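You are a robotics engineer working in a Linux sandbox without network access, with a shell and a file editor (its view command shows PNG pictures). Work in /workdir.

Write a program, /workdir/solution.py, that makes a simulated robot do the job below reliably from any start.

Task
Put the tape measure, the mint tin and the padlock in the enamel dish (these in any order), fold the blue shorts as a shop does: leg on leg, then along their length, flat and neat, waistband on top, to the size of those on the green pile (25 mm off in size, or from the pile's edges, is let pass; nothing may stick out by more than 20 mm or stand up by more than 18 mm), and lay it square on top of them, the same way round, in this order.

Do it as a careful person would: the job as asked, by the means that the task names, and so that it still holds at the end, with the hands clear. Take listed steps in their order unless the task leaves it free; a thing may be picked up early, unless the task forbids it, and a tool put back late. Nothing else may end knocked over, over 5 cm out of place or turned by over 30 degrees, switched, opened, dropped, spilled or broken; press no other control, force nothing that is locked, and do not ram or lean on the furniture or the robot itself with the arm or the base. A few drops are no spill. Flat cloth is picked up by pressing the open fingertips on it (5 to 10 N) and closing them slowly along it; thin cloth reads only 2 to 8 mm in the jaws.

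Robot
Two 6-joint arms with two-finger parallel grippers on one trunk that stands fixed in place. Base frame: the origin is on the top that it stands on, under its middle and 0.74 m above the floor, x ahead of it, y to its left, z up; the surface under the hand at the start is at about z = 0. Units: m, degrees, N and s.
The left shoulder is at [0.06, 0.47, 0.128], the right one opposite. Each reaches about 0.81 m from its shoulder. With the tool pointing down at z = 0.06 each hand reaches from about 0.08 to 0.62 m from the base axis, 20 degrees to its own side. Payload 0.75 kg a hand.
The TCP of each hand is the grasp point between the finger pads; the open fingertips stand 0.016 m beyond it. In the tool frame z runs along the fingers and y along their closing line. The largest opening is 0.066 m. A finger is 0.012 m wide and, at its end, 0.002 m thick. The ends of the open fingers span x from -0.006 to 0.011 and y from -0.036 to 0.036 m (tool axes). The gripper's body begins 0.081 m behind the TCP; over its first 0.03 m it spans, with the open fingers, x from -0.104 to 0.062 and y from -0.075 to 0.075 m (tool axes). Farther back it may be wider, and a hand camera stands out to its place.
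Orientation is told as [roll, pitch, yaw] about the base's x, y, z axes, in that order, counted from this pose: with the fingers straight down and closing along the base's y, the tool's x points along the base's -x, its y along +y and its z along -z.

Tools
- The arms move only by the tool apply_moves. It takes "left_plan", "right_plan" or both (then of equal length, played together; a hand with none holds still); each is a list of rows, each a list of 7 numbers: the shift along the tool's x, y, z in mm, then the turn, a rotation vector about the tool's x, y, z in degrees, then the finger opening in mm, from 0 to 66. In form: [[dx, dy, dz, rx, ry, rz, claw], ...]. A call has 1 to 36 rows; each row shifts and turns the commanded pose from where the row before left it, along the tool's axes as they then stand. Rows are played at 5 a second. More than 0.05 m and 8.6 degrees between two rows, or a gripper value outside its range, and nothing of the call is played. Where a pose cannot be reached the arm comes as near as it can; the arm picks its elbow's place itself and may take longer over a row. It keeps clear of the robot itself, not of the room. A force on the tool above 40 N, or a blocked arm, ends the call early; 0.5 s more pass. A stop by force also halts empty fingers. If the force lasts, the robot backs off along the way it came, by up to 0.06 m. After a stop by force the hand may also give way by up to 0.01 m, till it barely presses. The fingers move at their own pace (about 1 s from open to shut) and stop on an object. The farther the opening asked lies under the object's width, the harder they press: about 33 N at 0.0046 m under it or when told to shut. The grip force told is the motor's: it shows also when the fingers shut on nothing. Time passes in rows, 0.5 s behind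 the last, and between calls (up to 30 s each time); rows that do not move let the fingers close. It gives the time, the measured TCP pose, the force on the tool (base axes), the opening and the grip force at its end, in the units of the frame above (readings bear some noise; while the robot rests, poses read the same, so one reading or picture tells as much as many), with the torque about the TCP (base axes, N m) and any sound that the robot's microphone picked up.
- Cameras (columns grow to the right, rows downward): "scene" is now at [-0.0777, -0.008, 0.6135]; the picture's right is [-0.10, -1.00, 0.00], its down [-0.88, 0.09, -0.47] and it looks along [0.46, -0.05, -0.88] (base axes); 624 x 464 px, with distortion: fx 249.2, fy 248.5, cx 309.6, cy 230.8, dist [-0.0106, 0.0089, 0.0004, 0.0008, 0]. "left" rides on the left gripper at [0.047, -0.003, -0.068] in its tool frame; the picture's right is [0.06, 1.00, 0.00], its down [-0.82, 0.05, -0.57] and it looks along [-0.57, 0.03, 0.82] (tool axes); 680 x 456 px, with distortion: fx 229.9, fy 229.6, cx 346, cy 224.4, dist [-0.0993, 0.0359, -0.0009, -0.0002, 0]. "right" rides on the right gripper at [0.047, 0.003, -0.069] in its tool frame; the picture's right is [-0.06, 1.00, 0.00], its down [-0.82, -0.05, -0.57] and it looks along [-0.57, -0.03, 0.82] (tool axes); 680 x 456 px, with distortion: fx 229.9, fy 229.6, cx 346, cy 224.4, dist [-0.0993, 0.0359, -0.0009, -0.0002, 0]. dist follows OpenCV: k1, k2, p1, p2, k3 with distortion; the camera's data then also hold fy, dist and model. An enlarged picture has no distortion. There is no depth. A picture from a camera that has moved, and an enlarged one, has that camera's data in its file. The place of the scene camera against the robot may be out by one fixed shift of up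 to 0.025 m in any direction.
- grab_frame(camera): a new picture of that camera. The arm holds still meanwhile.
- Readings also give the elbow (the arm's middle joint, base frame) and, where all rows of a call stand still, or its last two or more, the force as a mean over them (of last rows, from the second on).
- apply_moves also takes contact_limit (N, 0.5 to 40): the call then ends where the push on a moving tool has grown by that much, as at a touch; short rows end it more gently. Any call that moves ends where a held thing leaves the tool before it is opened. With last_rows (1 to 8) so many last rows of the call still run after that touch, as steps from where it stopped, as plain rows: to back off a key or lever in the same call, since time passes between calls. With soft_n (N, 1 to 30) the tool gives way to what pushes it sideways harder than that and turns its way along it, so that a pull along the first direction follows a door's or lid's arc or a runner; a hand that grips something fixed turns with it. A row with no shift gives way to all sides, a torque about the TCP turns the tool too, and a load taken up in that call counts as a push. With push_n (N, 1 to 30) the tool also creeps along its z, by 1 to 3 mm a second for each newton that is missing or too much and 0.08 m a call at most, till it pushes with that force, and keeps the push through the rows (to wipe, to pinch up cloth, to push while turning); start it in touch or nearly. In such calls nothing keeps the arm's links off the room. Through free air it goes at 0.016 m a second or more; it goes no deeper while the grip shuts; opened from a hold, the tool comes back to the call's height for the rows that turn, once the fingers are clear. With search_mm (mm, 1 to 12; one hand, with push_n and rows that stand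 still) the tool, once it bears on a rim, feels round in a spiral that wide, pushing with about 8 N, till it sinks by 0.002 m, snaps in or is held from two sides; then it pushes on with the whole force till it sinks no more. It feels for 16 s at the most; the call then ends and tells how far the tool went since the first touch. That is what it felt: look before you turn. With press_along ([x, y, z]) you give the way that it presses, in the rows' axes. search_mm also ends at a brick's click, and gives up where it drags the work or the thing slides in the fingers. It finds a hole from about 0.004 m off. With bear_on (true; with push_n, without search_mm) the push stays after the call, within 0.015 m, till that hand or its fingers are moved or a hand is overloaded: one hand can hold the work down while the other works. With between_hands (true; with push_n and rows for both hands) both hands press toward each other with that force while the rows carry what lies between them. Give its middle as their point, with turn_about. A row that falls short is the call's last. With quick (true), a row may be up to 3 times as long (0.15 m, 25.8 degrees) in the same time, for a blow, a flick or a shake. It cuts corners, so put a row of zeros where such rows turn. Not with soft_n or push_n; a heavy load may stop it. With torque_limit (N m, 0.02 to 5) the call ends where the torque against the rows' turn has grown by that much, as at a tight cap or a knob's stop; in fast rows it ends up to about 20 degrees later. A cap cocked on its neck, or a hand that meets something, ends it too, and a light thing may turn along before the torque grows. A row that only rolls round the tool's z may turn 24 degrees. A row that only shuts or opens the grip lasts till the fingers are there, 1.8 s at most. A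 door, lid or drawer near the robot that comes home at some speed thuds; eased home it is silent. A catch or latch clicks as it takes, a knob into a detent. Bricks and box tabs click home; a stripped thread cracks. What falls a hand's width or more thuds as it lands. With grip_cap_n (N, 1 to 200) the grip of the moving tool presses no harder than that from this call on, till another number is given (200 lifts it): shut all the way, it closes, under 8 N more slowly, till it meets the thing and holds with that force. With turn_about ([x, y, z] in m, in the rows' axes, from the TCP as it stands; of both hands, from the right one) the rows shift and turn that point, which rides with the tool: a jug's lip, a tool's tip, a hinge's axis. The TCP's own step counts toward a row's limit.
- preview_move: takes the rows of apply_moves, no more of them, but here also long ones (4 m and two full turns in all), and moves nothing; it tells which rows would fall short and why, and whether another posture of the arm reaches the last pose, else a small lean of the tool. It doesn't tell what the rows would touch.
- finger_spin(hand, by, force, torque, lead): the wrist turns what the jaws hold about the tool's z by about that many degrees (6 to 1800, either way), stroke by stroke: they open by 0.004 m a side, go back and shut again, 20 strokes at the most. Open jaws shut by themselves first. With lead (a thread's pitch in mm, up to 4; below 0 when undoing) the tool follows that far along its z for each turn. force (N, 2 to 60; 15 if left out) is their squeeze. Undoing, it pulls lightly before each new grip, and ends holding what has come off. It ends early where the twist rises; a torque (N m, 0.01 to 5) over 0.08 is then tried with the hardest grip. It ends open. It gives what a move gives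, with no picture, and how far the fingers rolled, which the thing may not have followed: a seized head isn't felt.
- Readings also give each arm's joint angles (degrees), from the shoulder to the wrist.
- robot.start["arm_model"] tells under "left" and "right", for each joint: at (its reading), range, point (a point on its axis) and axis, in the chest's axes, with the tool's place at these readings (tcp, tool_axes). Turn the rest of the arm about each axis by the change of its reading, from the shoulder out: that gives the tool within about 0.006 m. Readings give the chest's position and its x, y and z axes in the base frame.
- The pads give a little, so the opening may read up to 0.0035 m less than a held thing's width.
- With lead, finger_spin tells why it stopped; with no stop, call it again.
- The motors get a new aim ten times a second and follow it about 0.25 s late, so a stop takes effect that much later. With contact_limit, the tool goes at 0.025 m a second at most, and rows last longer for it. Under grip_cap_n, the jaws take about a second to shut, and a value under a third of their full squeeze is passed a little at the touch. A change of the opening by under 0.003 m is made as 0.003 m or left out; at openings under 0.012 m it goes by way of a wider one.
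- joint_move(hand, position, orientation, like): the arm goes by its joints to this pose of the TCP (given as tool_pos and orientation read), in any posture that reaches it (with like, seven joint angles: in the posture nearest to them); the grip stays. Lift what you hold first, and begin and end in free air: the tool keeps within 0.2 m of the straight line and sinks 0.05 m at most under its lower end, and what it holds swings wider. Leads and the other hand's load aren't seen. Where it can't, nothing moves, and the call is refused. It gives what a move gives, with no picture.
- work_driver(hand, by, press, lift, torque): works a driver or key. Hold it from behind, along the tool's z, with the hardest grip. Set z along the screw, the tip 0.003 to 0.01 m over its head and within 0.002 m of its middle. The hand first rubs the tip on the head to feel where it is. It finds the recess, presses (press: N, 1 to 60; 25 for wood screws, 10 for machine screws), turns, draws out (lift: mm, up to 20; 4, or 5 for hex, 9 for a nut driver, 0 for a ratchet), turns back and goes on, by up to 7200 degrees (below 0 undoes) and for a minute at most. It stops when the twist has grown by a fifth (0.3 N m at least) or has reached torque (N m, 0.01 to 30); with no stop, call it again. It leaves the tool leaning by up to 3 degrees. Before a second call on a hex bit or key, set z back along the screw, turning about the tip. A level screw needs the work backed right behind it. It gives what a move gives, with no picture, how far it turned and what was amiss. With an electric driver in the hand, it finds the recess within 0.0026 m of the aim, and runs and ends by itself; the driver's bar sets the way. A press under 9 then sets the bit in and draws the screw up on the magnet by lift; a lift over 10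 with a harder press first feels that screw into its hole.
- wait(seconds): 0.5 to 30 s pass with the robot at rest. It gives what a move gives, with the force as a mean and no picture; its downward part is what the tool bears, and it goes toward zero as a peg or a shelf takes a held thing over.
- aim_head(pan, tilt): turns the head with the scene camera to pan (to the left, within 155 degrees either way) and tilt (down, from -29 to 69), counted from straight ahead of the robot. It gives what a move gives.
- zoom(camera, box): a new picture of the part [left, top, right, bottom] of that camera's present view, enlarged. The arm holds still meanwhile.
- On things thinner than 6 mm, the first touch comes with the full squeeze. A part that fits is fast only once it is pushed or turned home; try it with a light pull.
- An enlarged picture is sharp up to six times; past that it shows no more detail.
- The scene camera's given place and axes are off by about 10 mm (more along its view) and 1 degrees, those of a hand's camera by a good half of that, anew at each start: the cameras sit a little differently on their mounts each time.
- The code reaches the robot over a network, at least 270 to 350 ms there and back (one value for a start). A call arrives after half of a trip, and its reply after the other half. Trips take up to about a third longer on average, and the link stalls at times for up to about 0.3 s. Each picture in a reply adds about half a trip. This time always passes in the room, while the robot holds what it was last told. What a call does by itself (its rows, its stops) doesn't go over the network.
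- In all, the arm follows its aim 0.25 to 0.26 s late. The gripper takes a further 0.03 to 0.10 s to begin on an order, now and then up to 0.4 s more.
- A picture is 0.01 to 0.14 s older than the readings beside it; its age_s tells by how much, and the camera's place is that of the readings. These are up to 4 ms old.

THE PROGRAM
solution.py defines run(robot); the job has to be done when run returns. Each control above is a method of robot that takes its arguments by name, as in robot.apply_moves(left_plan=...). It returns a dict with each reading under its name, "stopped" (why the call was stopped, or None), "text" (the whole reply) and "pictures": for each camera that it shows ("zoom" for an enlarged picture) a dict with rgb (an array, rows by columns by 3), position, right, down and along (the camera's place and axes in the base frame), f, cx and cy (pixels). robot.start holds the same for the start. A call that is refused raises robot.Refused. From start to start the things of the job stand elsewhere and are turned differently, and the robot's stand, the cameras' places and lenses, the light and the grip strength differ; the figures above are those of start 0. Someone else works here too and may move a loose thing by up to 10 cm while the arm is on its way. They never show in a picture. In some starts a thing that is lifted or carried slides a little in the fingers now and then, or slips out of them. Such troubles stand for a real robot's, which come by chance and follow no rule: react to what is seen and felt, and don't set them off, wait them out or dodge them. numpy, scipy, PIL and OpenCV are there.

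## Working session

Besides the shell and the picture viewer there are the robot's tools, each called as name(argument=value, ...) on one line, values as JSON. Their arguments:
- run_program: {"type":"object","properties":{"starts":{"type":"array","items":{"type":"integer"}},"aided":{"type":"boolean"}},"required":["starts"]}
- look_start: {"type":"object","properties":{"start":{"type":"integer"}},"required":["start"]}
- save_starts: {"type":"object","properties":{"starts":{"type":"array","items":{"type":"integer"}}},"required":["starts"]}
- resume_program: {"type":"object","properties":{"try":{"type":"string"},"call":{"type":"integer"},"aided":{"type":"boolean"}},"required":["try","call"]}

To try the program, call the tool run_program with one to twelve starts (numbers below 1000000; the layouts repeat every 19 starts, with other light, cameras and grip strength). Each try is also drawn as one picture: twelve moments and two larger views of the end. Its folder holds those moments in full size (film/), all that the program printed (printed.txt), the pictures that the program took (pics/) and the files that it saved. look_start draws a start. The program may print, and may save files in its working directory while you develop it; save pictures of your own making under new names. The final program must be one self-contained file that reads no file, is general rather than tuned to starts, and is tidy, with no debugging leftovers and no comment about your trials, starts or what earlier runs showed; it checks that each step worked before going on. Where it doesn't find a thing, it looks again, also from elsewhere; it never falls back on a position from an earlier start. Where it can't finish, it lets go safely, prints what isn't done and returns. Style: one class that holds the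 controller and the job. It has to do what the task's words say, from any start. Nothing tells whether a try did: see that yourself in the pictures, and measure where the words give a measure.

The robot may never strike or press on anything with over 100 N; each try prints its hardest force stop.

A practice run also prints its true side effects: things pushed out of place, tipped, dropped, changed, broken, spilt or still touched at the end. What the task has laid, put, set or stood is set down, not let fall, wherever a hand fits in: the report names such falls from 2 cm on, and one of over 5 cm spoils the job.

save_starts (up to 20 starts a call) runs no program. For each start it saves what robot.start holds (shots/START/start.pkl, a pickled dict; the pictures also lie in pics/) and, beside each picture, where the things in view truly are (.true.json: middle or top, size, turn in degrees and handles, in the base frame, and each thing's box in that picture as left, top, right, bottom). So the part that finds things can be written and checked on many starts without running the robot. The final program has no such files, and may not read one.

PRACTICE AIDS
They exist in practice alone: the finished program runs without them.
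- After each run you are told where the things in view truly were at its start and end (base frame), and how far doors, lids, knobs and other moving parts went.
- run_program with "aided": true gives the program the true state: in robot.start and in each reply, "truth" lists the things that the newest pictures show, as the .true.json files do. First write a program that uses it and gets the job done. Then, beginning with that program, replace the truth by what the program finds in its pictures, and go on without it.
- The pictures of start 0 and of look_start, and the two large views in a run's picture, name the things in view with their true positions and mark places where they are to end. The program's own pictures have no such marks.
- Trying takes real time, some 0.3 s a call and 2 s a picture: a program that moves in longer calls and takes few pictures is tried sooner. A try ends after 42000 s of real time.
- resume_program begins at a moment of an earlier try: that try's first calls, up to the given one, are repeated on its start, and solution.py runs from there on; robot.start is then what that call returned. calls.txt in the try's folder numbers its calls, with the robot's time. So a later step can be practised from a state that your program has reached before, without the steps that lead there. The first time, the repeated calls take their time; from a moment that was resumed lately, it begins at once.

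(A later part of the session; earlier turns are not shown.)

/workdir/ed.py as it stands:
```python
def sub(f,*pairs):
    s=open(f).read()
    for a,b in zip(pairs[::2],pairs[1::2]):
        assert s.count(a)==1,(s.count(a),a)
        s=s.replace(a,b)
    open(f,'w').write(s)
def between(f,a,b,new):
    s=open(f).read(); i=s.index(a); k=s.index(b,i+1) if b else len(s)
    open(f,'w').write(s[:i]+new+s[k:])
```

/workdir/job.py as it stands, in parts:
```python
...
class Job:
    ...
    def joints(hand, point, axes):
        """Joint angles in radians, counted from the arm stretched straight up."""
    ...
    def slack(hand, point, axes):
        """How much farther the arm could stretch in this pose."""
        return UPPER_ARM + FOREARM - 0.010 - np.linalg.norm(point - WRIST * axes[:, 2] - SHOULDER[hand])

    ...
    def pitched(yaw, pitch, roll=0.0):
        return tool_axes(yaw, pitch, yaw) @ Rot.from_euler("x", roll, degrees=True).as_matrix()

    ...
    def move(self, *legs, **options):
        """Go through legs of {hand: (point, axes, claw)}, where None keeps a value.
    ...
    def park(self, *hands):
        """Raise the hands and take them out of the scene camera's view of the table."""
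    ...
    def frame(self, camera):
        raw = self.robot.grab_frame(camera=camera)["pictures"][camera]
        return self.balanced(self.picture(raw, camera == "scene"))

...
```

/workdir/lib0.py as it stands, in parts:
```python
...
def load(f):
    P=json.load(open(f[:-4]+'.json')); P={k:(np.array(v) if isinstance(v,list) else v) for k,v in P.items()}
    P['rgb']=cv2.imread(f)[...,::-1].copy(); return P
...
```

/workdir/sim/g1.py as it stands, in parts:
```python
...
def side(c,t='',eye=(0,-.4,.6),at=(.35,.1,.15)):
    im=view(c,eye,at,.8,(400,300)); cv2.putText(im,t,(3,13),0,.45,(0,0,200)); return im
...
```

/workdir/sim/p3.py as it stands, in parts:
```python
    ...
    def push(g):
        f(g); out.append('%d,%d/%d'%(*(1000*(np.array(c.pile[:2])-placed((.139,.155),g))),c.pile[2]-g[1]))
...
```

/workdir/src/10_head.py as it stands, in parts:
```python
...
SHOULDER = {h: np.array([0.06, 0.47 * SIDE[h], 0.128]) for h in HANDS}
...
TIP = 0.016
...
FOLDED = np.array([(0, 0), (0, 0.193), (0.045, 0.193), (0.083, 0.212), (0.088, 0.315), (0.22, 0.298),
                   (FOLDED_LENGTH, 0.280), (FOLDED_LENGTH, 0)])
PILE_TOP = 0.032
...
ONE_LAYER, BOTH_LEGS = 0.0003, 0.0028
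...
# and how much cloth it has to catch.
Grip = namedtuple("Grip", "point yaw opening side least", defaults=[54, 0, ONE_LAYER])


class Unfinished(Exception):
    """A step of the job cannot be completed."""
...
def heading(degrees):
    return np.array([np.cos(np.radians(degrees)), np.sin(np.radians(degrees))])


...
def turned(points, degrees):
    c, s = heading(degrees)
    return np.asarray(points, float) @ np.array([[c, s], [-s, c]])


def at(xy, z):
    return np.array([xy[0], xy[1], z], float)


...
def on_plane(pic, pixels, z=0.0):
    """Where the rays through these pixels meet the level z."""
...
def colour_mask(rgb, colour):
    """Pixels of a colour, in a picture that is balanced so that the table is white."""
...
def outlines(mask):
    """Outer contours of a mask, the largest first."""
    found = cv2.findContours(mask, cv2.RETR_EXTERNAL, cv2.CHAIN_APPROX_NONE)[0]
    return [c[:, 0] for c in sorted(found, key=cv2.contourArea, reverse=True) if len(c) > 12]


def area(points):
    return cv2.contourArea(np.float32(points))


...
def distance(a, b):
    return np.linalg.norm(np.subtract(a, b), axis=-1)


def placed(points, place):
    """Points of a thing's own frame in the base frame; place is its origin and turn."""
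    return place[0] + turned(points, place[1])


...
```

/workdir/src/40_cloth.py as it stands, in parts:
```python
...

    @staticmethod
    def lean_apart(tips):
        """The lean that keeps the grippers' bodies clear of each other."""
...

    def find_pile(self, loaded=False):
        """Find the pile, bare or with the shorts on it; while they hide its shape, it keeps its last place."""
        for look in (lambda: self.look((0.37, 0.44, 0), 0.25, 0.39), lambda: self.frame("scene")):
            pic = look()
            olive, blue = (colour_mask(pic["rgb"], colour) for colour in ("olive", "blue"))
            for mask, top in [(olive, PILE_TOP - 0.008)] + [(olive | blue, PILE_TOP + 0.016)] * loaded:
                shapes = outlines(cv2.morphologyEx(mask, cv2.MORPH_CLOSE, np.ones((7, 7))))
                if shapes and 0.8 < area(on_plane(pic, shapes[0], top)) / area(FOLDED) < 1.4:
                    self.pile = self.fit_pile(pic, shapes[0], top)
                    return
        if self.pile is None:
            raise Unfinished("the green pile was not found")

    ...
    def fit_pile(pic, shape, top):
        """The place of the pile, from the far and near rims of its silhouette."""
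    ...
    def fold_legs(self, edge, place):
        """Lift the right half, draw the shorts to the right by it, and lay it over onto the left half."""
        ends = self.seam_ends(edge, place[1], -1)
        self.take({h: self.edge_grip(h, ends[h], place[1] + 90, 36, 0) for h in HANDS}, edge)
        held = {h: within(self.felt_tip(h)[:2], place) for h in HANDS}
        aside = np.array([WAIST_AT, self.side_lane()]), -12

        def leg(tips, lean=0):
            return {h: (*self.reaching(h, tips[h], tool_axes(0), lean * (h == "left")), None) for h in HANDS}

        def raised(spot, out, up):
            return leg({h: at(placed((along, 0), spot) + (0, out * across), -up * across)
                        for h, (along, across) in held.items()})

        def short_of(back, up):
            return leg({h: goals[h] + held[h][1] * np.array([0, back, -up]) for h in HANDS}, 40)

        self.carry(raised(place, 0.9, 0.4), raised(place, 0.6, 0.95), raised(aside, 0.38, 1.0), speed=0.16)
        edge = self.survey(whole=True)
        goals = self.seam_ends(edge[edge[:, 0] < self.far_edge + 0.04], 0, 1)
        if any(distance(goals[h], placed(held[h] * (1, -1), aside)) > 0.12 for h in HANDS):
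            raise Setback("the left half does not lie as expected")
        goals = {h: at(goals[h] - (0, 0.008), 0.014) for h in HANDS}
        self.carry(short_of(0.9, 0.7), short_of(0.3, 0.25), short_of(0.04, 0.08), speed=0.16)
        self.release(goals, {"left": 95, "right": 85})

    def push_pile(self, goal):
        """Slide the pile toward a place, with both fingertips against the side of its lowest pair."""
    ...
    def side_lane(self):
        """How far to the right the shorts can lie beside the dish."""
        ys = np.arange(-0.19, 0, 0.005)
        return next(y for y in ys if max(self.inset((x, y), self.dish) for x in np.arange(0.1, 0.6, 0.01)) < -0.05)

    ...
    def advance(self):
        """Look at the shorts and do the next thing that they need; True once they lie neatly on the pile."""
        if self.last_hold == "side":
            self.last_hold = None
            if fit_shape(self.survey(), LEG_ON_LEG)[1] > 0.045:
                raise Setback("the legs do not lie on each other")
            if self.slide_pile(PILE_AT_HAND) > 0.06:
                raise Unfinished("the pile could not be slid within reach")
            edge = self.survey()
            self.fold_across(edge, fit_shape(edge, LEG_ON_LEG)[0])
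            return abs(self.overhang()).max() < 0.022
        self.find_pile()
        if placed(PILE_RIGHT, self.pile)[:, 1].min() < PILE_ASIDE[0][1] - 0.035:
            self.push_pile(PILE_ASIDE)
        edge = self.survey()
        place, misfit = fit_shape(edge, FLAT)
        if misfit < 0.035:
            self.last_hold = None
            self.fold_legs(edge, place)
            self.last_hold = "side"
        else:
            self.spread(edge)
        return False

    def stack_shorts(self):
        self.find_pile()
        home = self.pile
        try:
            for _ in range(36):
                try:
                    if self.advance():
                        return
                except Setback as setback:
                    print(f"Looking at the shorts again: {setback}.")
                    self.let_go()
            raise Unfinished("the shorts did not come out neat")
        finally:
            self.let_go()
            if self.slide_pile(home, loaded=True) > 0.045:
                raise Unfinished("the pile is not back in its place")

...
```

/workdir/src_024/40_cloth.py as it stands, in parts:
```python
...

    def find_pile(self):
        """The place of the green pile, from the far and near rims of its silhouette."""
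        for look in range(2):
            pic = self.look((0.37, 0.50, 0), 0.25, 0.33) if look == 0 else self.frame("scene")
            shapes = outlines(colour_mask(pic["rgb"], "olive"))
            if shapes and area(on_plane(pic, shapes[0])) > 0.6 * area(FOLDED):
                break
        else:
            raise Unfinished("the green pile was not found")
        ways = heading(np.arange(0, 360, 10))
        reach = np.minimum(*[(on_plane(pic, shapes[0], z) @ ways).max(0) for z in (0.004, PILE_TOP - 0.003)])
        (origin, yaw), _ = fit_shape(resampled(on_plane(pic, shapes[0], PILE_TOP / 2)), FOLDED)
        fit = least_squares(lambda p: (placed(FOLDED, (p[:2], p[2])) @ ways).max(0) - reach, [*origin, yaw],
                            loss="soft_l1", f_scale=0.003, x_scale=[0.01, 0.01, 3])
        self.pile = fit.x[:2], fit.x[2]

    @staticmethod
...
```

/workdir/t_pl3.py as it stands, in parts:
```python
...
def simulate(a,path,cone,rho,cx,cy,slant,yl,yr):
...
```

```bash
cd /workdir && cat t_pl3.py; cat sim/p3.py
```

```text
from dev import *
import math
D=[d for d in pickle.load(open('v/push.pkl','rb')) if .1<distance(d[2][0][0],d[2][-1][0])<.35 and distance(d[0][0],d[1][0])>.03]
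def simulate(a,path,cone,rho,cx,cy,slant,yl,yr):
    c=placed((cx,cy),a); x,y,th=c[0],c[1],math.radians(a[1]); left=within(path[0][0],a)[1]>.1
    nb=math.radians(-90-slant if left else 90); p0=(np.array((.17,yl) if left else (.139,yr))-(cx,cy))@heading(math.degrees(nb)); cone=math.radians(cone)
    for (p,u),(q,v) in zip(path,path[1:]):
        N=int(distance(p,q)/.001)+1
        for t in np.arange(1,N+1)/N:
            for sg in(-.033,.033):
                f0,f1=p+sg*u,q+sg*v; vx,vy=f1-f0; ax,ay=f0[0]+t*vx-x,f0[1]+t*vy-y; n=nb+th; nx,ny=math.cos(n),math.sin(n); d=ax*nx+ay*ny-p0
                if d>0:
                    px,py=-ay,ax; k=(px*vx+py*vy)/(rho**2+px*px+py*py); g=math.atan2(vy-k*py,vx-k*px)-n; g=n+max(-cone,min(cone,(g+math.pi)%(2*math.pi)-math.pi))
                    fx,fy=math.cos(g),math.sin(g); w=(px*fx+py*fy)/rho**2; s=d/(nx*(fx+w*px)+ny*(fy+w*py)); x+=s*fx; y+=s*fy; th+=s*w
    return np.array([x,y])-turned((cx,cy),math.degrees(th)),math.degrees(th)
def res(P):
    out=[]
    for a,b,path in D:
        e=simulate(a,path,*P); out.append([*(placed(PILE_MIDDLE,e)-placed(PILE_MIDDLE,b))*1000,2*(e[1]-b[1])])
    return np.ravel(out)
if __name__=='__main__':
  for c0 in(8,25):
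    f=least_squares(res,[c0,.135,.139,.15,7,.305,-.003],x_scale=[5,.01,.01,.01,3,.005,.005],diff_step=.02,loss='soft_l1',f_scale=5,max_nfev=15); print(f.x,f.cost,np.sqrt((f.fun.reshape(-1,3)**2).mean(0)),abs(f.fun.reshape(-1,3)).max(0))
  print(f.fun.reshape(-1,3).round().astype(int).tolist())
from fake import *
for k in sorted(LAY):
    r=Fake(k,k,soft=.3,sub=5,c=.013); j=r.job(); c=r.c; c.flat((-.55,-.5),0); out=[]
    f=j.push_pile
    def push(g):
        f(g); out.append('%d,%d/%d'%(*(1000*(np.array(c.pile[:2])-placed((.139,.155),g))),c.pile[2]-g[1]))
    j.push_pile=push
    j.find_pile(); home=j.pile
    if placed(PILE_RIGHT,home)[:,1].min()<.395: push(PILE_ASIDE)
    out.append('|'); j.slide_pile(PILE_AT_HAND); out.append('|'); j.slide_pile(home); print(k,*out,r.notes)
```

```bash
cd /workdir && cp -r src src_033 && cat > e34a.py <<'EOF'
from ed import *
H,C='src/10_head.py','src/40_cloth.py'
between(H,"# The pile's middle, how far","# The way of the second fold",
'''# The pile's middle, and how far from there its weight rests.
PILE_MIDDLE, PILE_SPREAD = np.array([0.133, 0.149]), 0.122
# The spots at which it can be pushed, each with the bearing square to its side.
PUSH_SPOTS = ([(spot, 90) for spot in np.linspace((0.055, 0), (0.211, 0), 9)]
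              + [(spot, -97) for spot in np.linspace((0.230, 0.297), (0.125, 0.310), 9)])
# Places of the pile: clear of the spread shorts, and within reach of both hands.
PILE_ASIDE, PILE_AT_HAND = (np.array([0.245, 0.430]), 0), (np.array([0.186, 0.198]), -10)
''')
between(H,"def pushed(","",
'''def pushed(place, spot, way, length):
    """The place of the pile after a push square to its side, on which it runs along an arc."""
    turn = np.degrees(length * (spot - PILE_MIDDLE) @ heading(way - 90) / PILE_SPREAD ** 2)
    middle = PILE_MIDDLE + length * np.sinc(turn / 360) * heading(way + turn / 2)
    return placed(middle - turned(PILE_MIDDLE, turn), place), place[1] + turn


def centred(place):
    """A place of the pile as the x and y of its middle, and its turn."""
    return np.r_[placed(PILE_MIDDLE, place), place[1]]
''')
between(C,"    def push_pile(","    def side_lane(",
'''    def push_pile(self, spot, way, length):
        """Slide the pile with both fingertips against the side of its lowest pair."""
        def behind(run, gap, z):
            place = pushed(self.pile, spot, way, run)
            axes = self.pitched(place[1] + way + 180, -22)
            return {"left": (at(placed(spot - gap * heading(way), place), z) - TIP * axes[:, 2], axes, 66), "speed": 0.1}

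        if self.move(behind(0, 0.035, 0.12) | {"speed": 0.24}, behind(0, 0.025, 0.008)):
            self.move(*[behind(run, 0, 0.012) for run in np.linspace(0, length, 2 + int(length / 0.06))],
                      behind(length, 0.035, 0.03))
            self.pile = pushed(self.pile, spot, way, length)
        self.park("left")

    def trespass(self, place):
        """How far the pile would reach over the table's edges, onto the left arm's foot or into the shorts' lane."""
        x, y = placed(FOLDED, place).T
        return np.max([0 * x, x - self.far_edge, y - 0.77, np.minimum(0.18 - x, y - 0.35), 0.145 - y])

    def plan_push(self, goal, tolerance):
        """The first of the one or two pushes that bring the pile nearest to a place."""
        pushes = [(*spot, length) for spot in PUSH_SPOTS for length in np.arange(0.015, 0.32, 0.01)]
        after = [pushed(self.pile, *push) for push in pushes]
        before = [pushed(goal, spot, way, -length) for spot, way, length in pushes]
        reached = np.array([centred(place) for place in after]) / tolerance
        direct = distance(reached, centred(goal) / tolerance)
        gap, second = cKDTree([centred(place) / tolerance for place in before]).query(reached)
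        lengths = np.array([length for _, _, length in pushes])
        cost = np.minimum(direct, gap + 0.5 + 2 * lengths[second]) + lengths
        return pushes[np.argmin(cost + [100 * self.trespass(place) for place in after])]

    def slide_pile(self, goal, tolerance):
        """Push the pile to a place; gives how far off it is left, in tolerances of x, y and turn."""
        for pushes in range(7):
            self.find_pile()
            miss = np.linalg.norm((centred(self.pile) - centred(goal)) / tolerance)
            if miss < 1 + 0.1 * pushes or pushes == 6:
                return miss
            self.push_pile(*self.plan_push(goal, tolerance))

''')
EOF
python e34a.py && sh build.sh && cat t_pl.py && cat t_pl2.py && cat sim/fake.py | head -120
```

```text
import sys,glob
from dev import *
for d in sorted(glob.glob(f'runs/{sys.argv[1]}_*')):
    who={int(l.split()[0][1:]):l.split()[2] for l in open(d+'/log.txt') if l[0]=='#'}; out=[]; last=None
    for c in calls(d):
        if who.get(c['n'])=='push_pile':
            out.append('P%d'%c['n']+('STOP' if c['reply']['stopped'] else 'SHORT' if 'out of reach' in c['reply']['text'] else ''))
        t=[t for t in c['reply'].get('truth',[]) if 'green' in t['name'] and t['centre'][2]>.016]
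        if t:
            p='(%d %d %d)'%(1000*t[0]['centre'][0],1000*t[0]['centre'][1],t[0]['yaw']-90)
            if p!=last: out.append(p); last=p
    print(d[-2:],*out)
import sys,glob
from dev import *
def rows(c,prev,h='left'):
    p,R=prev['aim'][h]; out=[]
    for r in c['kw'][h+'_plan']:
        p=p+R@np.array(r[:3])/1000; R=R@Rot.from_rotvec(r[3:6],degrees=True).as_matrix(); out.append((p,R))
    return out
D=[]
for d in sorted(sum([glob.glob(f'runs/{a}_*') for a in sys.argv[1:]],[])):
    who={int(l.split()[0][1:]):l.split()[2] for l in open(d+'/log.txt') if l[0]=='#'}; C=calls(d)
    def low(c): return [(np.array(t['centre'][:2])-turned((.139,.1585),t['yaw']-90),t['yaw']-90) for t in c['reply'].get('truth',[]) if 'green' in t['name'] and t['centre'][2]<.016 and t['centre'][1]<.8]
    for i,c in enumerate(C):
        if who.get(c['n']) in('push_pile','<lambda>','lab') and c['name']=='apply_moves' and C[i-1]['name']=='apply_moves' and C[i-1]['aim']['left'][0][2]<.026:
            a=next(low(x)[0] for x in C[i-1::-1] if low(x)); b=next(low(x)[0] for x in C[i:] if low(x))
            P=rows(c,C[i-1]); k=max(n for n,(p,R) in enumerate(P) if p[2]<.028); t0,t1=[(p+TIP*R[:,2])[:2] for p,R in(P[1],P[k])]
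            s0,s1=within(t0,a),within(t1,b); m=placed(PILE_MIDDLE,b)-placed(PILE_MIDDLE,a); nb=90 if s0[1]<.1 else -97
            y0,y1=[wrap(bearing(R[:2,2])-nb) for p,R in(P[1],P[k])]
            print(d[5:],c['n'],'spot',(s0*1000).round(),(s1*1000).round(),'yaw %d>%d hand %d>%d'%(a[1],b[1],y0,y1),'len %d tipdir %d middir %d'%(1000*distance(t0,t1),wrap(bearing(t1-t0)-nb),wrap(bearing(m)-nb)))
            D.append((a,b,[((p+TIP*R[:,2])[:2],R[:2,1]) for p,R in [C[i-1]['aim']['left']]+P[:k+1]]))
pickle.dump(D,open('v/push.pkl','wb'))
"""Stand-in robot over the local cloth model."""
import sys,json; sys.path[:0]=['/workdir','/workdir/sim']
from cloth import *
import cloth as CL
from job import *
from mont import mont
cv2.setNumThreads(1)
LAY={int(k):v for k,v in json.load(open('/workdir/layouts.json')).items() if v['pile']}
CAM=json.load(open('/workdir/runs/007_start9/pics/019_scene.json'))
def boxmesh(p,R,lo,hi):
    V,T=prism([(lo[0],lo[1]),(hi[0],lo[1]),(hi[0],hi[1]),(lo[0],hi[1])],lo[2],hi[2]); return p+V@R.T,np.r_[T,[[4,5,6],[4,6,7]]],(45,45,50)
def rod(a,b,r):
    z=unit(b-a); x=unit(np.cross(z,[.01,.02,1])); return boxmesh(a,np.c_[x,np.cross(z,x),z],(-r,-r,0),(r,r,distance(a,b)))
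import os; CONE=float(os.environ.get('CONE',45))
BODY=np.array([(x,y,-.081) for x in np.linspace(-.104,.062,6) for y in np.linspace(-.075,.075,5) if abs(y)<.04 or abs(x)<.04])
class Fake:
    class Refused(Exception): pass
    def __init__(s,layout,seed=0,**kw):
        s.rng=np.random.default_rng(seed); L=LAY[layout]; s.c=Cloth(**kw); s.c.scene(L['far'] or .605,tuple(L['pile']),tuple(L['dish'])); s.L=L
        s.t=0; s.notes=[]; s.claw={h:66. for h in HANDS}; s.layers={h:0 for h in HANDS}; s.uv={}; s.ids={}; s.film=[]; s.slip=None; s.noise=.002
        j=Job.__new__(Job); s.P={h:j.rest_pose(h)[:2] for h in HANDS}; s.start=s.reply(); s.off={h:s.rng.normal(0,s.noise,3)*(1,1,0) for h in HANDS}
    def job(s,cls=Job):
        j=cls(s); j.overview=j.frame('scene'); j.far_edge=s.c.far; d=s.c.dish; j.dish=(np.array(d[:2]),d[2]+90); p=s.c.pile
        j.pile=(p[:2]-turned((.139,.155),p[2]),p[2]); return j
    def note(s,m):
        if not any(n.split(' ',1)[1]==m and s.t-float(n.split()[0])<4 for n in s.notes): s.notes.append(f'{s.t:.0f} {m}')
    def reply(s,stopped=None,text=''):
        r=dict(stopped=stopped,text=text,time=s.t,pictures={})
        for h in HANDS:
            p,R=s.P[h]; r[h+'_tool_pos']=list(p); r[h+'_orientation']=list(Rot.from_matrix(R@FINGERS_DOWN).as_euler('xyz',degrees=True))
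            r[h+'_grip_width']=max(s.claw[h]/1000,.0013*s.layers[h]); r[h+'_contact_force']=[0,0,0]
        return r
    def tips(s): return {h:(p+TIP*R[:,2]+s.off[h]+.002*UP,R) for h,(p,R) in s.P.items()}
    def idle(s,T):
        tips=s.tips()
        for _ in range(int(T/.02)): s.c.tick(tips)
        s.t+=T
    def ground(s,p):
        q=s.c.pile; return .032 if depth_in(placed(FOLDED-(.139,.155),(np.array(q[:2]),q[2])),p)>-.003 else .025 if Job.inset(p[:2],(np.array(s.c.dish[:2]),s.c.dish[2]+90))>0 else 0. if p[0]<s.c.far else -.7
    def links(s,h):
        p,R=s.P[h]; q=Job.joints(h,p,R); return SHOULDER[h],SHOULDER[h]+UPPER_ARM*np.r_[np.sin(q[1])*heading(np.degrees(q[0])),np.cos(q[1])],p-WRIST*R[:,2],p-.09*R[:,2]
    def check(s):
        text=''; pts={}
        for h in HANDS:
            p,R=s.P[h]; q=np.degrees(Job.joints(h,p,R))
            if Job.slack(h,p,R)<-.011: s.note(h+' out of reach'); text='out of reach'
            if q[4]>126 or q[1]>81.2: s.note(f'{h} joint limit {"bend" if q[4]>126 else "lift"}')
            s.q=getattr(s,'q',{})
            if h in s.q and abs(q-s.q[h]).max()>28: s.note(f'{h} fast joint {np.argmax(abs(q-s.q[h]))}')
            s.q[h]=q
            if abs(q[5])>170: s.note(h+' roll limit')
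            if abs(q[3])>90 or q[4]<6: s.note(h+' WRIST FLIP')
            B=p+BODY@R.T
            if any(b[2]<s.ground(b)+.003 for b in B[B[:,2]<.04]): s.note(h+' body hits ground')
            t=p+TIP*R[:,2]
            if t[2]<s.ground(t)-.004: s.note(h+' tip hits ground')
            L=s.links(h); A=np.vstack([np.linspace(a,b,8) for a,b in zip(L,L[1:])]); pts[h]=np.r_[np.c_[A,np.full(len(A),.035)],np.c_[B,np.full(len(B),.012)],[[*t,.01]]]
            if (distance(pts[h][:,:2],0)-pts[h][:,3]).min()<.04: s.note(h+' near post')
        a,b=pts.values()
        if (distance(a[:,None,:3],b[None,:,:3])-a[:,3:]-b[:,3]).min()<.005: s.note('arms collide')
        return text
    def shove(s):
        p,R=s.tips()['left']; c=s.c; vel=p-getattr(s,'lastp',p); s.lastp=p
        if s.claw['left']<65 or p[2]>.03 or R[2,2]<-.95: return
        for y in (-.033,.033)*3:
            q=np.array(c.pile,float); poly=placed(FOLDED-(.139,.155),(q[:2],q[2])); f=(p+y*R[:,1])[:2]; d=depth_in(poly,f)+.004
            if 0<d<.03:
                a=f-q[:2]; ap=turned(a,90); M=np.eye(2)+np.outer(ap,ap)/.135**2; nb=q[2]+(90 if within(f,(q[:2],q[2]))[1]<0 else -97); n=heading(nb+np.clip(wrap(bearing(np.linalg.solve(M,vel[:2]))-nb),-CONE,CONE)); m=ap@n; v=d/(heading(nb)@M@n); w=np.degrees(v*m/.135**2)
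                on=np.mean(c.x[:,2]>.03)>.8
                if on: c.x[:,:2]=q[:2]+v*n+turned(c.x[:,:2]-q[:2],w)
                c.scene(c.far,(*(q[:2]+v*n),q[2]+w),c.dish)
    def grasp(s,h,opening):
        c=s.c; p,R=s.tips()[h]; d=c.x[:,:3]-p; y=unit(R[:2,1]); a=d[:,:2]@y; b=d[:,:2]@turned(y,90)
        cand=np.nonzero((abs(a)<max(.014,opening*.0004))&(abs(b)<.013)&(d[:,2]>-.012)&(c.im>0))[0]; cand=cand[np.argsort(np.hypot(a[cand],.6*b[cand]))]; groups=[]
        for i in cand:
            g=[g for g in groups if distance(c.uv[g[0]],c.uv[i])<.042 and c.layer[g[0]]==c.layer[i] and (np.sign(c.uv[g[0],0])*np.sign(c.uv[i,0])>=0)]
            if not g: groups.append([i])
            elif len(g[0])<2: g[0].append(i)
        groups=sorted(groups,key=lambda g:-c.x[g[0],2])[:10]; s.layers[h]=max(sum(c.layer[g[0]]!=.5 for g in groups),len(groups)>0)
        if groups:
            ids=s.ids[h]=np.concatenate(groups); c.grab(h,p,R,ids); s.uv[h]=sorted({(int(round(c.uv[g[0],0]*25))*4,int(round(c.uv[g[0],1]*25))*4) for g in groups})
    def apply_moves(s,left_plan=None,right_plan=None,push_n=None,press_along=(0,0,1),**kw):
        plans={h:p for h,p in zip(HANDS,(left_plan,right_plan)) if p}; text=''; s.idle(.16); opening=dict(s.claw); stopped=None
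        pull=push_n and all(s.claw[h]==0 for h in plans); way={h:s.P[h][1]@press_along for h in plans}
        if pull: pass
        elif push_n:
            for h in plans:
                p,R=s.P[h]; t=p+TIP*R[:,2]; w=R@press_along; s.P[h]=(p+w*min(.08,(t[2]-s.ground(t)-.001)/-w[2]),R)
            s.t+=1.5
        sliding=[h for h in plans if push_n and not pull and plans[h][-1][6]>8]
        for h in sliding: s.grasp(h,20); s.layers[h]=0
        for rows in zip(*plans.values()):
            A=dict(s.P)
            for r in rows:
                if np.linalg.norm(r[:3])>50 or np.linalg.norm(r[3:6])>8.6 or not 0<=r[6]<=66: raise s.Refused(str(r))
            for t in np.arange(1,11)/10:
                for h,r in zip(plans,rows): s.P[h]=(A[h][0]+A[h][1]@r[:3]*t/1000,A[h][1]@Rot.from_rotvec(np.array(r[3:6])*t,degrees=True).as_matrix())
                s.shove(); s.c.tick(s.tips())
                if pull:
                    c=s.c; a,b=[s.ids[h] for h in HANDS]; st=1.016+.4*((distance(c.x[a,None,:3],c.x[None,b,:3])-distance(c.uv[a,None],c.uv[None,b])).max()-.006)
                    for h in plans: A[h]=(A[h][0]+way[h]*.0028*push_n*.02*np.clip((1.016-st)/.004,-1,1),A[h][1])
            s.t+=.2; text=s.check() or text
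            for h,r in zip(plans,rows):
                if r[6]<3<=s.claw[h]: s.grasp(h,opening[h])
                if r[6]>8 and s.layers[h]: s.c.drop(h); s.layers[h]=0
                s.claw[h]=r[6]
            if len(s.c.held)==2:
                c=s.c; st=distance(c.x[c.E[:,0]],c.x[c.E[:,1]])/c.L0; k=np.sort(st)[-25]
                if k>1.10: s.note('taut')
                if k>1.25: s.note('OVERSTRETCH'); s.slip=(0,'left')
            if s.slip and s.t>s.slip[0] and s.layers[s.slip[1]] and s.P[s.slip[1]][0][2]>.06:
                s.c.drop(s.slip[1]); s.layers[s.slip[1]]=0; s.slip=None; stopped='the held thing left the tool'; break
        for h in sliding: s.c.drop(h)
        s.idle(.66); r=s.reply(stopped,text)
        if push_n and not pull:
            for h in plans: r[h+'_tool_pos']=list(s.P[h][0]+.004*UP)
        return r
    def joint_move(s,hand,position,orientation,like=None):
        s.P[hand]=(np.array(position),Rot.from_euler('xyz',orientation,degrees=True).as_matrix()@FINGERS_DOWN); s.t+=3; s.q={}; return s.reply()
    def shot(s,name,f,centre,size):
```

```bash
cd /workdir && cat > e34b.py <<'EOF'
from ed import *
H,C='src/10_head.py','src/40_cloth.py'
between(C,"    def find_pile(","    @staticmethod\n    def fit_pile",
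'''    def find_pile(self):
        """Find the pile, bare or with the shorts on it; while they hide its shape, it keeps its last place."""
        for look in (lambda: self.look((0.37, 0.44, 0), 0.25, 0.39), lambda: self.frame("scene")):
            pic = look()
            olive, blue = (colour_mask(pic["rgb"], colour) for colour in ("olive", "blue"))
            for mask, top in [(olive, PILE_TOP - 0.008)] + [(olive | blue, PILE_TOP + 0.016)] * bool(self.pile):
                shapes = outlines(cv2.morphologyEx(mask, cv2.MORPH_CLOSE, np.ones((7, 7))))
                if shapes and 0.8 < area(on_plane(pic, shapes[0], top)) / area(FOLDED) < 1.4:
                    place = self.fit_pile(pic, shapes[0], top)
                    if mask is olive or mismatch(place, self.pile, (0.08, 0.08, 25)) < 1:
                        self.pile = place
                        return
        if self.pile is None:
            raise Unfinished("the green pile was not found")

''')
open(H,'a').write('''

def mismatch(place, goal, tolerance):
    """How far apart two places of the pile are, in tolerances of x, y and turn."""
    return np.linalg.norm((centred(place) - centred(goal)) / tolerance)
''')
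sub(C,"np.linalg.norm((centred(self.pile) - centred(goal)) / tolerance)","mismatch(self.pile, goal, tolerance)",
"gives how far off it is left, in tolerances of x, y and turn.","gives how many tolerances off it is left.",
"self.slide_pile(PILE_AT_HAND) > 0.06","self.slide_pile(PILE_AT_HAND, (0.03, 0.02, 9)) > 2.5",
"self.push_pile(PILE_ASIDE)","self.push_pile(*self.plan_push(PILE_ASIDE, (0.08, 0.02, 12)))",
"self.slide_pile(home, loaded=True) > 0.045","self.slide_pile(home, (0.02, 0.02, 10)) > 2.3",
"placed(held[h] * (1, -1), aside)) > 0.12","aside[0] + turned(held[h] * (1, -1), -3)) > 0.12")
EOF
python e34b.py && sh build.sh && cat > t_pl4.py <<'EOF'
from t_pl3 import *
import json,job
LAY={int(k):v for k,v in json.load(open('layouts.json')).items() if v['pile']}
rng=np.random.default_rng(int(sys.argv[1]))
class T(Job):
    def __init__(s): s.out=[]; s.worst=0
    def find_pile(s): s.pile=(s.true[0]+rng.normal(0,.002,2),s.true[1]+rng.normal(-1,1.5))
    def park(s,*h): pass
    def move(s,*legs):
        for l in legs:
            p,R,_=l['left']; q=np.degrees(s.joints('left',p,R))
            if s.slack('left',p,R)<0 or q[4]>124 or abs(q[5])>172 or q[4]<10: s.out.append('!%s'%q.round())
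        if len(legs)==2: s.first=legs[1]; return True
        off=rng.normal(0,.004,2)
        path=[((p+TIP*R[:,2])[:2]+off,R[:2,1]) for p,R,_ in [l['left'] for l in (s.first,*legs[:-1])]]
        s.true=simulate(s.true,path,*(np.array([8,.12,.13,.148,7,.305,-.003])+rng.normal(0,1,7)*[3,.012,.008,.008,2,.003,.003])); s.worst=max(s.worst,s.trespass(s.true))
        c=centred(s.true); s.out.append('(%d %d %d)'%(1000*c[0],1000*c[1],c[2])); return True
for k,L in sorted(LAY.items()):
    j=T(); j.far_edge=L['far'] or .605; p=L['pile']; j.true=(p[:2]-turned((.139,.1585),p[2]),p[2]); h0=j.true; j.find_pile(); home=j.pile; t=time.time()
    if placed(FOLDED,home)[:,1].min()<.395: j.push_pile(*j.plan_push(PILE_ASIDE,(0.08, 0.02, 12)))
    j.out.append('|'); a=j.slide_pile(PILE_AT_HAND,(0.03, 0.02, 9)); r=distance(placed((.265,0),j.true),SHOULDER['right'][:2]); j.out.append('|'); b=j.slide_pile(home,(0.02, 0.02, 10)); e=centred(j.true)-centred(h0)
    print(k,(centred(h0)*(1000,1000,1)).round(),*j.out,'reach %.3f home %d mm %d deg tres %d t %.1f'%(r,1000*np.hypot(*e[:2]),e[2],1000*j.worst,time.time()-t))
EOF
sed -i 's/placed(PILE_RIGHT, self.pile)\[:, 1\].min() < PILE_ASIDE\[0\]\[1\] - 0.035/placed(FOLDED, self.pile)[:, 1].min() < PILE_ASIDE[0][1] - 0.045/' src/40_cloth.py; sh build.sh; sed -i 's/min()<.395/min()<.385/' t_pl4.py; export OMP_NUM_THREADS=1; python t_pl4.py 1
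```

```text
0 [413. 484.  17.] (395 583 1) | (340 317 -13) | (415 591 -14) (417 597 -12) ![ 42.  72.   0. -12. 127. -33.] (379 478 -2) (379 605 4) (374 475 14) (370 498 15) reach 0.717 home 44 mm -1 deg tres 6 t 0.7
1 [347. 442.  18.] (331 574 -1) | (315 388 12) (306 322 -11) (309 334 -9) | (343 591 -8) (318 437 3) (317 463 0) (314 556 0) (313 583 6) (322 440 17) reach 0.730 home 24 mm 0 deg tres 3 t 0.8
2 [362. 439.  11.] (352 585 0) | (342 445 14) (336 319 -9) | (341 449 6) reach 0.729 home 22 mm -4 deg tres 0 t 0.3
3 [339. 530.  12.] (338 583 0) | (341 409 15) (335 330 -11) | (355 414 -6) (355 537 9) reach 0.731 home 18 mm -2 deg tres 0 t 0.4
4 [388. 545. -13.] (398 586 -3) | (335 319 -4) | (362 446 -22) (400 549 -9) reach 0.745 home 13 mm 3 deg tres 0 t 0.3
5 [330. 594.   8.] | (345 461 17) (338 329 -8) | (348 593 10) reach 0.743 home 17 mm 2 deg tres 0 t 0.3
6 [367. 475.   7.] (355 577 1) | (354 415 8) (336 329 -12) | (344 488 9) reach 0.729 home 26 mm 2 deg tres 0 t 0.3
7 [342. 375.   7.] (331 583 3) | (332 408 16) (330 317 -7) | (338 371 2) reach 0.730 home 5 mm -4 deg tres 0 t 0.3
9 [355. 585.  -2.] | (349 417 16) (343 315 -10) | (343 456 7) (355 594 -5) reach 0.728 home 10 mm -3 deg tres 1 t 0.3
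10 [353. 438. -20.] (380 579 0) | (352 389 -1) (333 333 -13) | (336 371 -1) (353 431 -22) reach 0.728 home 7 mm -2 deg tres 0 t 0.3
11 [350. 496.   3.] (356 584 0) | (347 390 8) (342 309 -6) | (347 500 6) reach 0.733 home 4 mm 3 deg tres 0 t 0.2
12 [338. 463.  20.] (324 590 0) | (329 414 19) (334 321 -5) | (324 448 15) reach 0.742 home 19 mm -4 deg tres 0 t 0.2
13 [332. 476.  18.] (314 583 0) | (316 390 14) (314 323 -7) | (322 369 -18) (331 491 14) reach 0.726 home 15 mm -3 deg tres 3 t 0.3
14 [354. 534.   2.] (356 579 0) | (334 389 5) (328 313 -5) | (364 518 -7) (343 457 -7) (352 545 -2) reach 0.732 home 10 mm -4 deg tres 0 t 0.5
15 [330. 428.  12.] (319 579 -1) | (318 397 16) (314 319 -9) | (317 424 5) reach 0.718 home 13 mm -6 deg tres 1 t 0.3
16 [338. 523.  -3.] (344 576 0) | (329 401 12) (322 321 -10) | (346 524 2) reach 0.720 home 8 mm 5 deg tres 0 t 0.3
17 [327. 456.  11.] (314 581 0) | (313 395 17) (311 316 -7) | (322 360 -19) (333 461 9) reach 0.719 home 8 mm -1 deg tres 6 t 0.4
18 [324. 442.  13.] (316 491 0) | (301 297 3) (305 335 -8) (299 321 -12) (303 347 -16) (297 336 -15) (302 359 -10) | (325 528 1) (323 437 11) reach 0.744 home 4 mm -1 deg tres 3 t 0.7
```

```bash
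cd /workdir && cat > e34c.py <<'EOF'
from ed import *
H,C='src/10_head.py','src/40_cloth.py'
between(H,"# The spots at which it can be pushed","# Places of the pile",
'''# The stretches of its right and left side that can be pushed, each with the bearing square to it.
PILE_SIDES = [((0.055, 0), (0.211, 0), 90), ((0.230, 0.297), (0.125, 0.310), -97)]
''')
sub(H,"""def pushed(place, spot, way, length):
    \"\"\"The place of the pile after a push square to its side, on which it runs along an arc.\"\"\"
    turn = np.degrees(length * (spot - PILE_MIDDLE) @ heading(way - 90) / PILE_SPREAD ** 2)
""","""def pushed(place, push, part=1):
    \"\"\"The place of the pile after a part of a push, which takes it along an arc.\"\"\"
    length, way = part * push.length, push.square + push.skew
    turn = np.degrees(length * (push.spot - PILE_MIDDLE) @ heading(way - 90) / PILE_SPREAD ** 2)
""",
"defaults=[54, 0, ONE_LAYER])\n","""defaults=[54, 0, ONE_LAYER])
# Where to push the pile, the bearing square to its side there, how far off that bearing, and how far.
Push = namedtuple("Push", "spot square skew length")
""")
between(C,"    def push_pile(","    def trespass(",
'''    def push_pile(self, push):
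        """Slide the pile with both fingertips against the side of its lowest pair."""
        def behind(part, gap, z):
            place = pushed(self.pile, push, part)
            axes = self.pitched(place[1] + push.square + 180, -22)
            tip = at(placed(push.spot - gap * heading(push.square), place), z)
            return {"left": (tip - TIP * axes[:, 2], axes, 66), "speed": 0.1}

        if self.move(behind(0, 0.035, 0.12) | {"speed": 0.24}, behind(0, 0.025, 0.008)):
            parts = np.linspace(0, 1, 2 + int(push.length / 0.06))
            self.move(*[behind(part, 0, 0.012) for part in parts], behind(1, 0.035, 0.03))
            self.pile = pushed(self.pile, push)
        self.park("left")

''')
between(C,"        pushes = [(*spot","        reached = ",
'''        pushes = [Push(spot, square, skew, length) for first, last, square in PILE_SIDES
                  for spot, skew, length in product(np.linspace(first, last, 9), (-6, 0, 6), np.arange(0.015, 0.32, 0.012))]
        after, before = [pushed(self.pile, push) for push in pushes], [pushed(goal, push, -1) for push in pushes]
''')
sub(C,"[length for _, _, length in pushes]","[push.length for push in pushes]",
"self.push_pile(*self.plan_push(goal","self.push_pile(self.plan_push(goal",
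"self.push_pile(*self.plan_push(PILE_ASIDE","self.push_pile(self.plan_push(PILE_ASIDE")
EOF
python e34c.py && sh build.sh && python - <<'EOF'
s=open('/workdir/t_pl4.py').read()
s=s[:s.index('for k,L in')]+'''R=[]
for k,L in sorted(LAY.items())*int(sys.argv[2]):
    j=T(); j.far_edge=L['far'] or .605; p=L['pile']; j.true=(p[:2]-turned((.139,.1585),p[2]),p[2]); h0=j.true; j.find_pile(); home=j.pile; t=time.time()
    if placed(FOLDED,home)[:,1].min()<.385: j.push_pile(j.plan_push(PILE_ASIDE,(0.08, 0.02, 12)))
    s0=placed(FOLDED,j.true)[:,1].min()
    j.out.append('|'); a=j.slide_pile((PILE_AT_HAND[0]+(np.clip(centred(home)[0]-.365,0,.035),0),-10),(0.04, 0.018, 10)); r=distance(placed((.265,0),j.true),SHOULDER['right'][:2]); c=centred(j.true); lo=placed(FOLDED,j.true)[:,1].min(); j.out.append('|'); b=j.slide_pile(home,(0.022, 0.022, 14)); e=centred(j.true)-centred(h0)
    R.append([len(j.out)-2,s0,r,c[0],c[2],lo,np.hypot(*e[:2]),abs(e[2]),j.worst])
    if len(R)<19 or len(j.out)>8: print(k,(centred(h0)*(1000,1000,1)).round(),*j.out,'reach %.3f home %d mm %d deg tres %d t %.1f'%(r,1000*np.hypot(*e[:2]),e[2],1000*j.worst,time.time()-t))
print('n aside reach x yaw lo home deg tres'); print(np.percentile(R,[0,5,50,95,100],axis=0))
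'''
open('/workdir/t_pl4.py','w').write(s)
EOF
export OMP_NUM_THREADS=1; python t_pl4.py 1 5
```

```text
0 [413. 484.  17.] (390 585 2) | (368 361 -2) (363 324 -5) | (384 375 -22) (411 490 10) reach 0.760 home 6 mm -6 deg tres 0 t 0.6
1 [347. 442.  18.] (329 596 1) | (340 444 25) (345 328 -12) | (354 442 12) reach 0.733 home 7 mm -5 deg tres 0 t 0.4
2 [362. 439.  11.] (355 583 3) | (337 361 2) (332 321 -11) | (352 432 1) (317 582 31) (338 439 4) (320 552 26) (352 416 8) reach 0.723 home 23 mm -2 deg tres 0 t 0.9
3 [339. 530.  12.] (339 581 -2) | (332 408 17) (327 325 -12) | (345 466 -2) (341 526 10) reach 0.720 home 4 mm -1 deg tres 0 t 0.5
4 [388. 545. -13.] (397 580 -1) | (355 326 -4) | (398 541 -18) reach 0.762 home 11 mm -5 deg tres 0 t 0.3
5 [330. 594.   8.] | (293 343 -12) (286 329 -13) (292 345 -17) (327 499 0) (296 317 -9) | (315 590 5) reach 0.707 home 15 mm -2 deg tres 12 t 0.8
6 [367. 475.   7.] (368 588 -3) | (320 321 -4) | (349 383 -24) (367 462 5) reach 0.738 home 12 mm -1 deg tres 0 t 0.5
7 [342. 375.   7.] (340 581 2) | (339 404 9) (335 328 -11) | (346 378 5) reach 0.731 home 5 mm -1 deg tres 0 t 0.5
9 [355. 585.  -2.] | (355 389 10) (350 330 -7) | (366 589 -6) reach 0.752 home 13 mm -4 deg tres 0 t 0.4
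10 [353. 438. -20.] (383 588 0) | (320 328 -12) | (353 419 -22) reach 0.721 home 18 mm -2 deg tres 0 t 0.4
11 [350. 496.   3.] (353 584 -1) | (342 386 13) (333 325 -10) | (364 505 0) reach 0.731 home 17 mm -3 deg tres 0 t 0.5
12 [338. 463.  20.] (331 573 -1) | (325 375 7) (316 330 -8) | (309 455 17) (312 436 18) (311 449 16) reach 0.731 home 29 mm -3 deg tres 10 t 0.7
13 [332. 476.  18.] (318 583 -1) | (331 392 19) (335 331 -5) | (337 475 12) reach 0.752 home 4 mm -5 deg tres 0 t 0.5
14 [354. 534.   2.] (352 583 0) | (337 352 -3) (327 323 -10) | (350 538 3) reach 0.724 home 6 mm 1 deg tres 0 t 0.5
15 [330. 428.  12.] (332 579 -3) | (336 380 12) (335 328 -6) | (331 430 13) reach 0.746 home 2 mm 1 deg tres 0 t 0.8
16 [338. 523.  -3.] (342 582 -1) | (319 362 4) (314 329 -10) | (358 526 -11) reach 0.724 home 20 mm -8 deg tres 0 t 0.5
17 [327. 456.  11.] (333 580 -1) | (331 384 18) (334 322 -6) | (331 464 11) reach 0.738 home 10 mm 0 deg tres 0 t 0.6
18 [324. 442.  13.] (316 575 -1) | (319 388 18) (321 335 -9) | (322 437 10) reach 0.734 home 5 mm -2 deg tres 0 t 0.5
0 [413. 484.  17.] (389 591 -2) | (345 326 -8) | (363 597 5) (364 610 8) (374 482 10) (354 602 8) (367 470 13) (351 604 10) reach 0.742 home 135 mm -6 deg tres 0 t 1.2
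2 [362. 439.  11.] (365 576 -2) | (322 326 -4) (322 310 -7) (325 328 -7) | (329 576 7) (337 432 12) (332 308 -3) (344 369 -16) (350 445 5) reach 0.736 home 13 mm -5 deg tres 1 t 1.0
3 [339. 530.  12.] (335 589 0) | (319 366 8) (318 326 -3) | (314 537 9) (311 609 5) (312 526 6) (312 530 8) reach 0.745 home 27 mm -3 deg tres 5 t 0.8
13 [332. 476.  18.] (322 570 0) | (299 359 2) (294 317 -11) (300 342 -13) (295 327 -14) | (311 358 -26) (321 472 19) reach 0.701 home 11 mm 1 deg tres 14 t 0.8
0 [413. 484.  17.] (394 577 2) | (378 383 -4) (365 324 -9) | (363 609 8) (384 476 16) (382 492 14) (340 585 42) (389 476 19) reach 0.747 home 24 mm 2 deg tres 9 t 0.9
0 [413. 484.  17.] (392 580 2) | (346 335 -11) | (384 613 4) (375 474 13) (331 574 41) (395 334 -1) (409 397 -16) (416 484 15) reach 0.742 home 3 mm -1 deg tres 5 t 0.9
5 [330. 594.   8.] | (298 329 -4) (308 381 -13) (288 332 -13) (315 475 -3) (290 294 5) (304 370 -13) | (341 601 2) reach 0.745 home 13 mm -5 deg tres 11 t 0.8
14 [354. 534.   2.] (355 584 -2) | (298 331 -8) (304 363 -13) (291 331 -14) (294 339 -11) (304 391 -14) (315 488 12) | (307 393 -15) (330 536 2) reach 0.939 home 24 mm 0 deg tres 6 t 1.0
15 [330. 428.  12.] (317 578 -2) | (305 357 5) (302 324 -7) | (305 506 5) (310 341 9) (302 443 0) (300 553 4) (326 337 16) (315 426 7) reach 0.723 home 14 mm -4 deg tres 15 t 1.0
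n aside reach x yaw lo home deg tres
[[  2.       0.3475   0.7009   0.2929 -15.7129   0.1414   0.0019   0.237    0.    ]
 [  3.       0.4179   0.7105   0.3002 -13.0503   0.1444   0.0033   0.4683   0.    ]
 [  4.       0.4289   0.7302   0.3253  -8.6452   0.1546   0.0111   3.1117   0.    ]
 [  8.       0.4385   0.7568   0.3616  -4.2692   0.1685   0.0241   8.3126   0.0121]
 [  9.       0.4455   0.9388   0.3709  12.4806   0.314    0.1351  11.6231   0.0152]]
```

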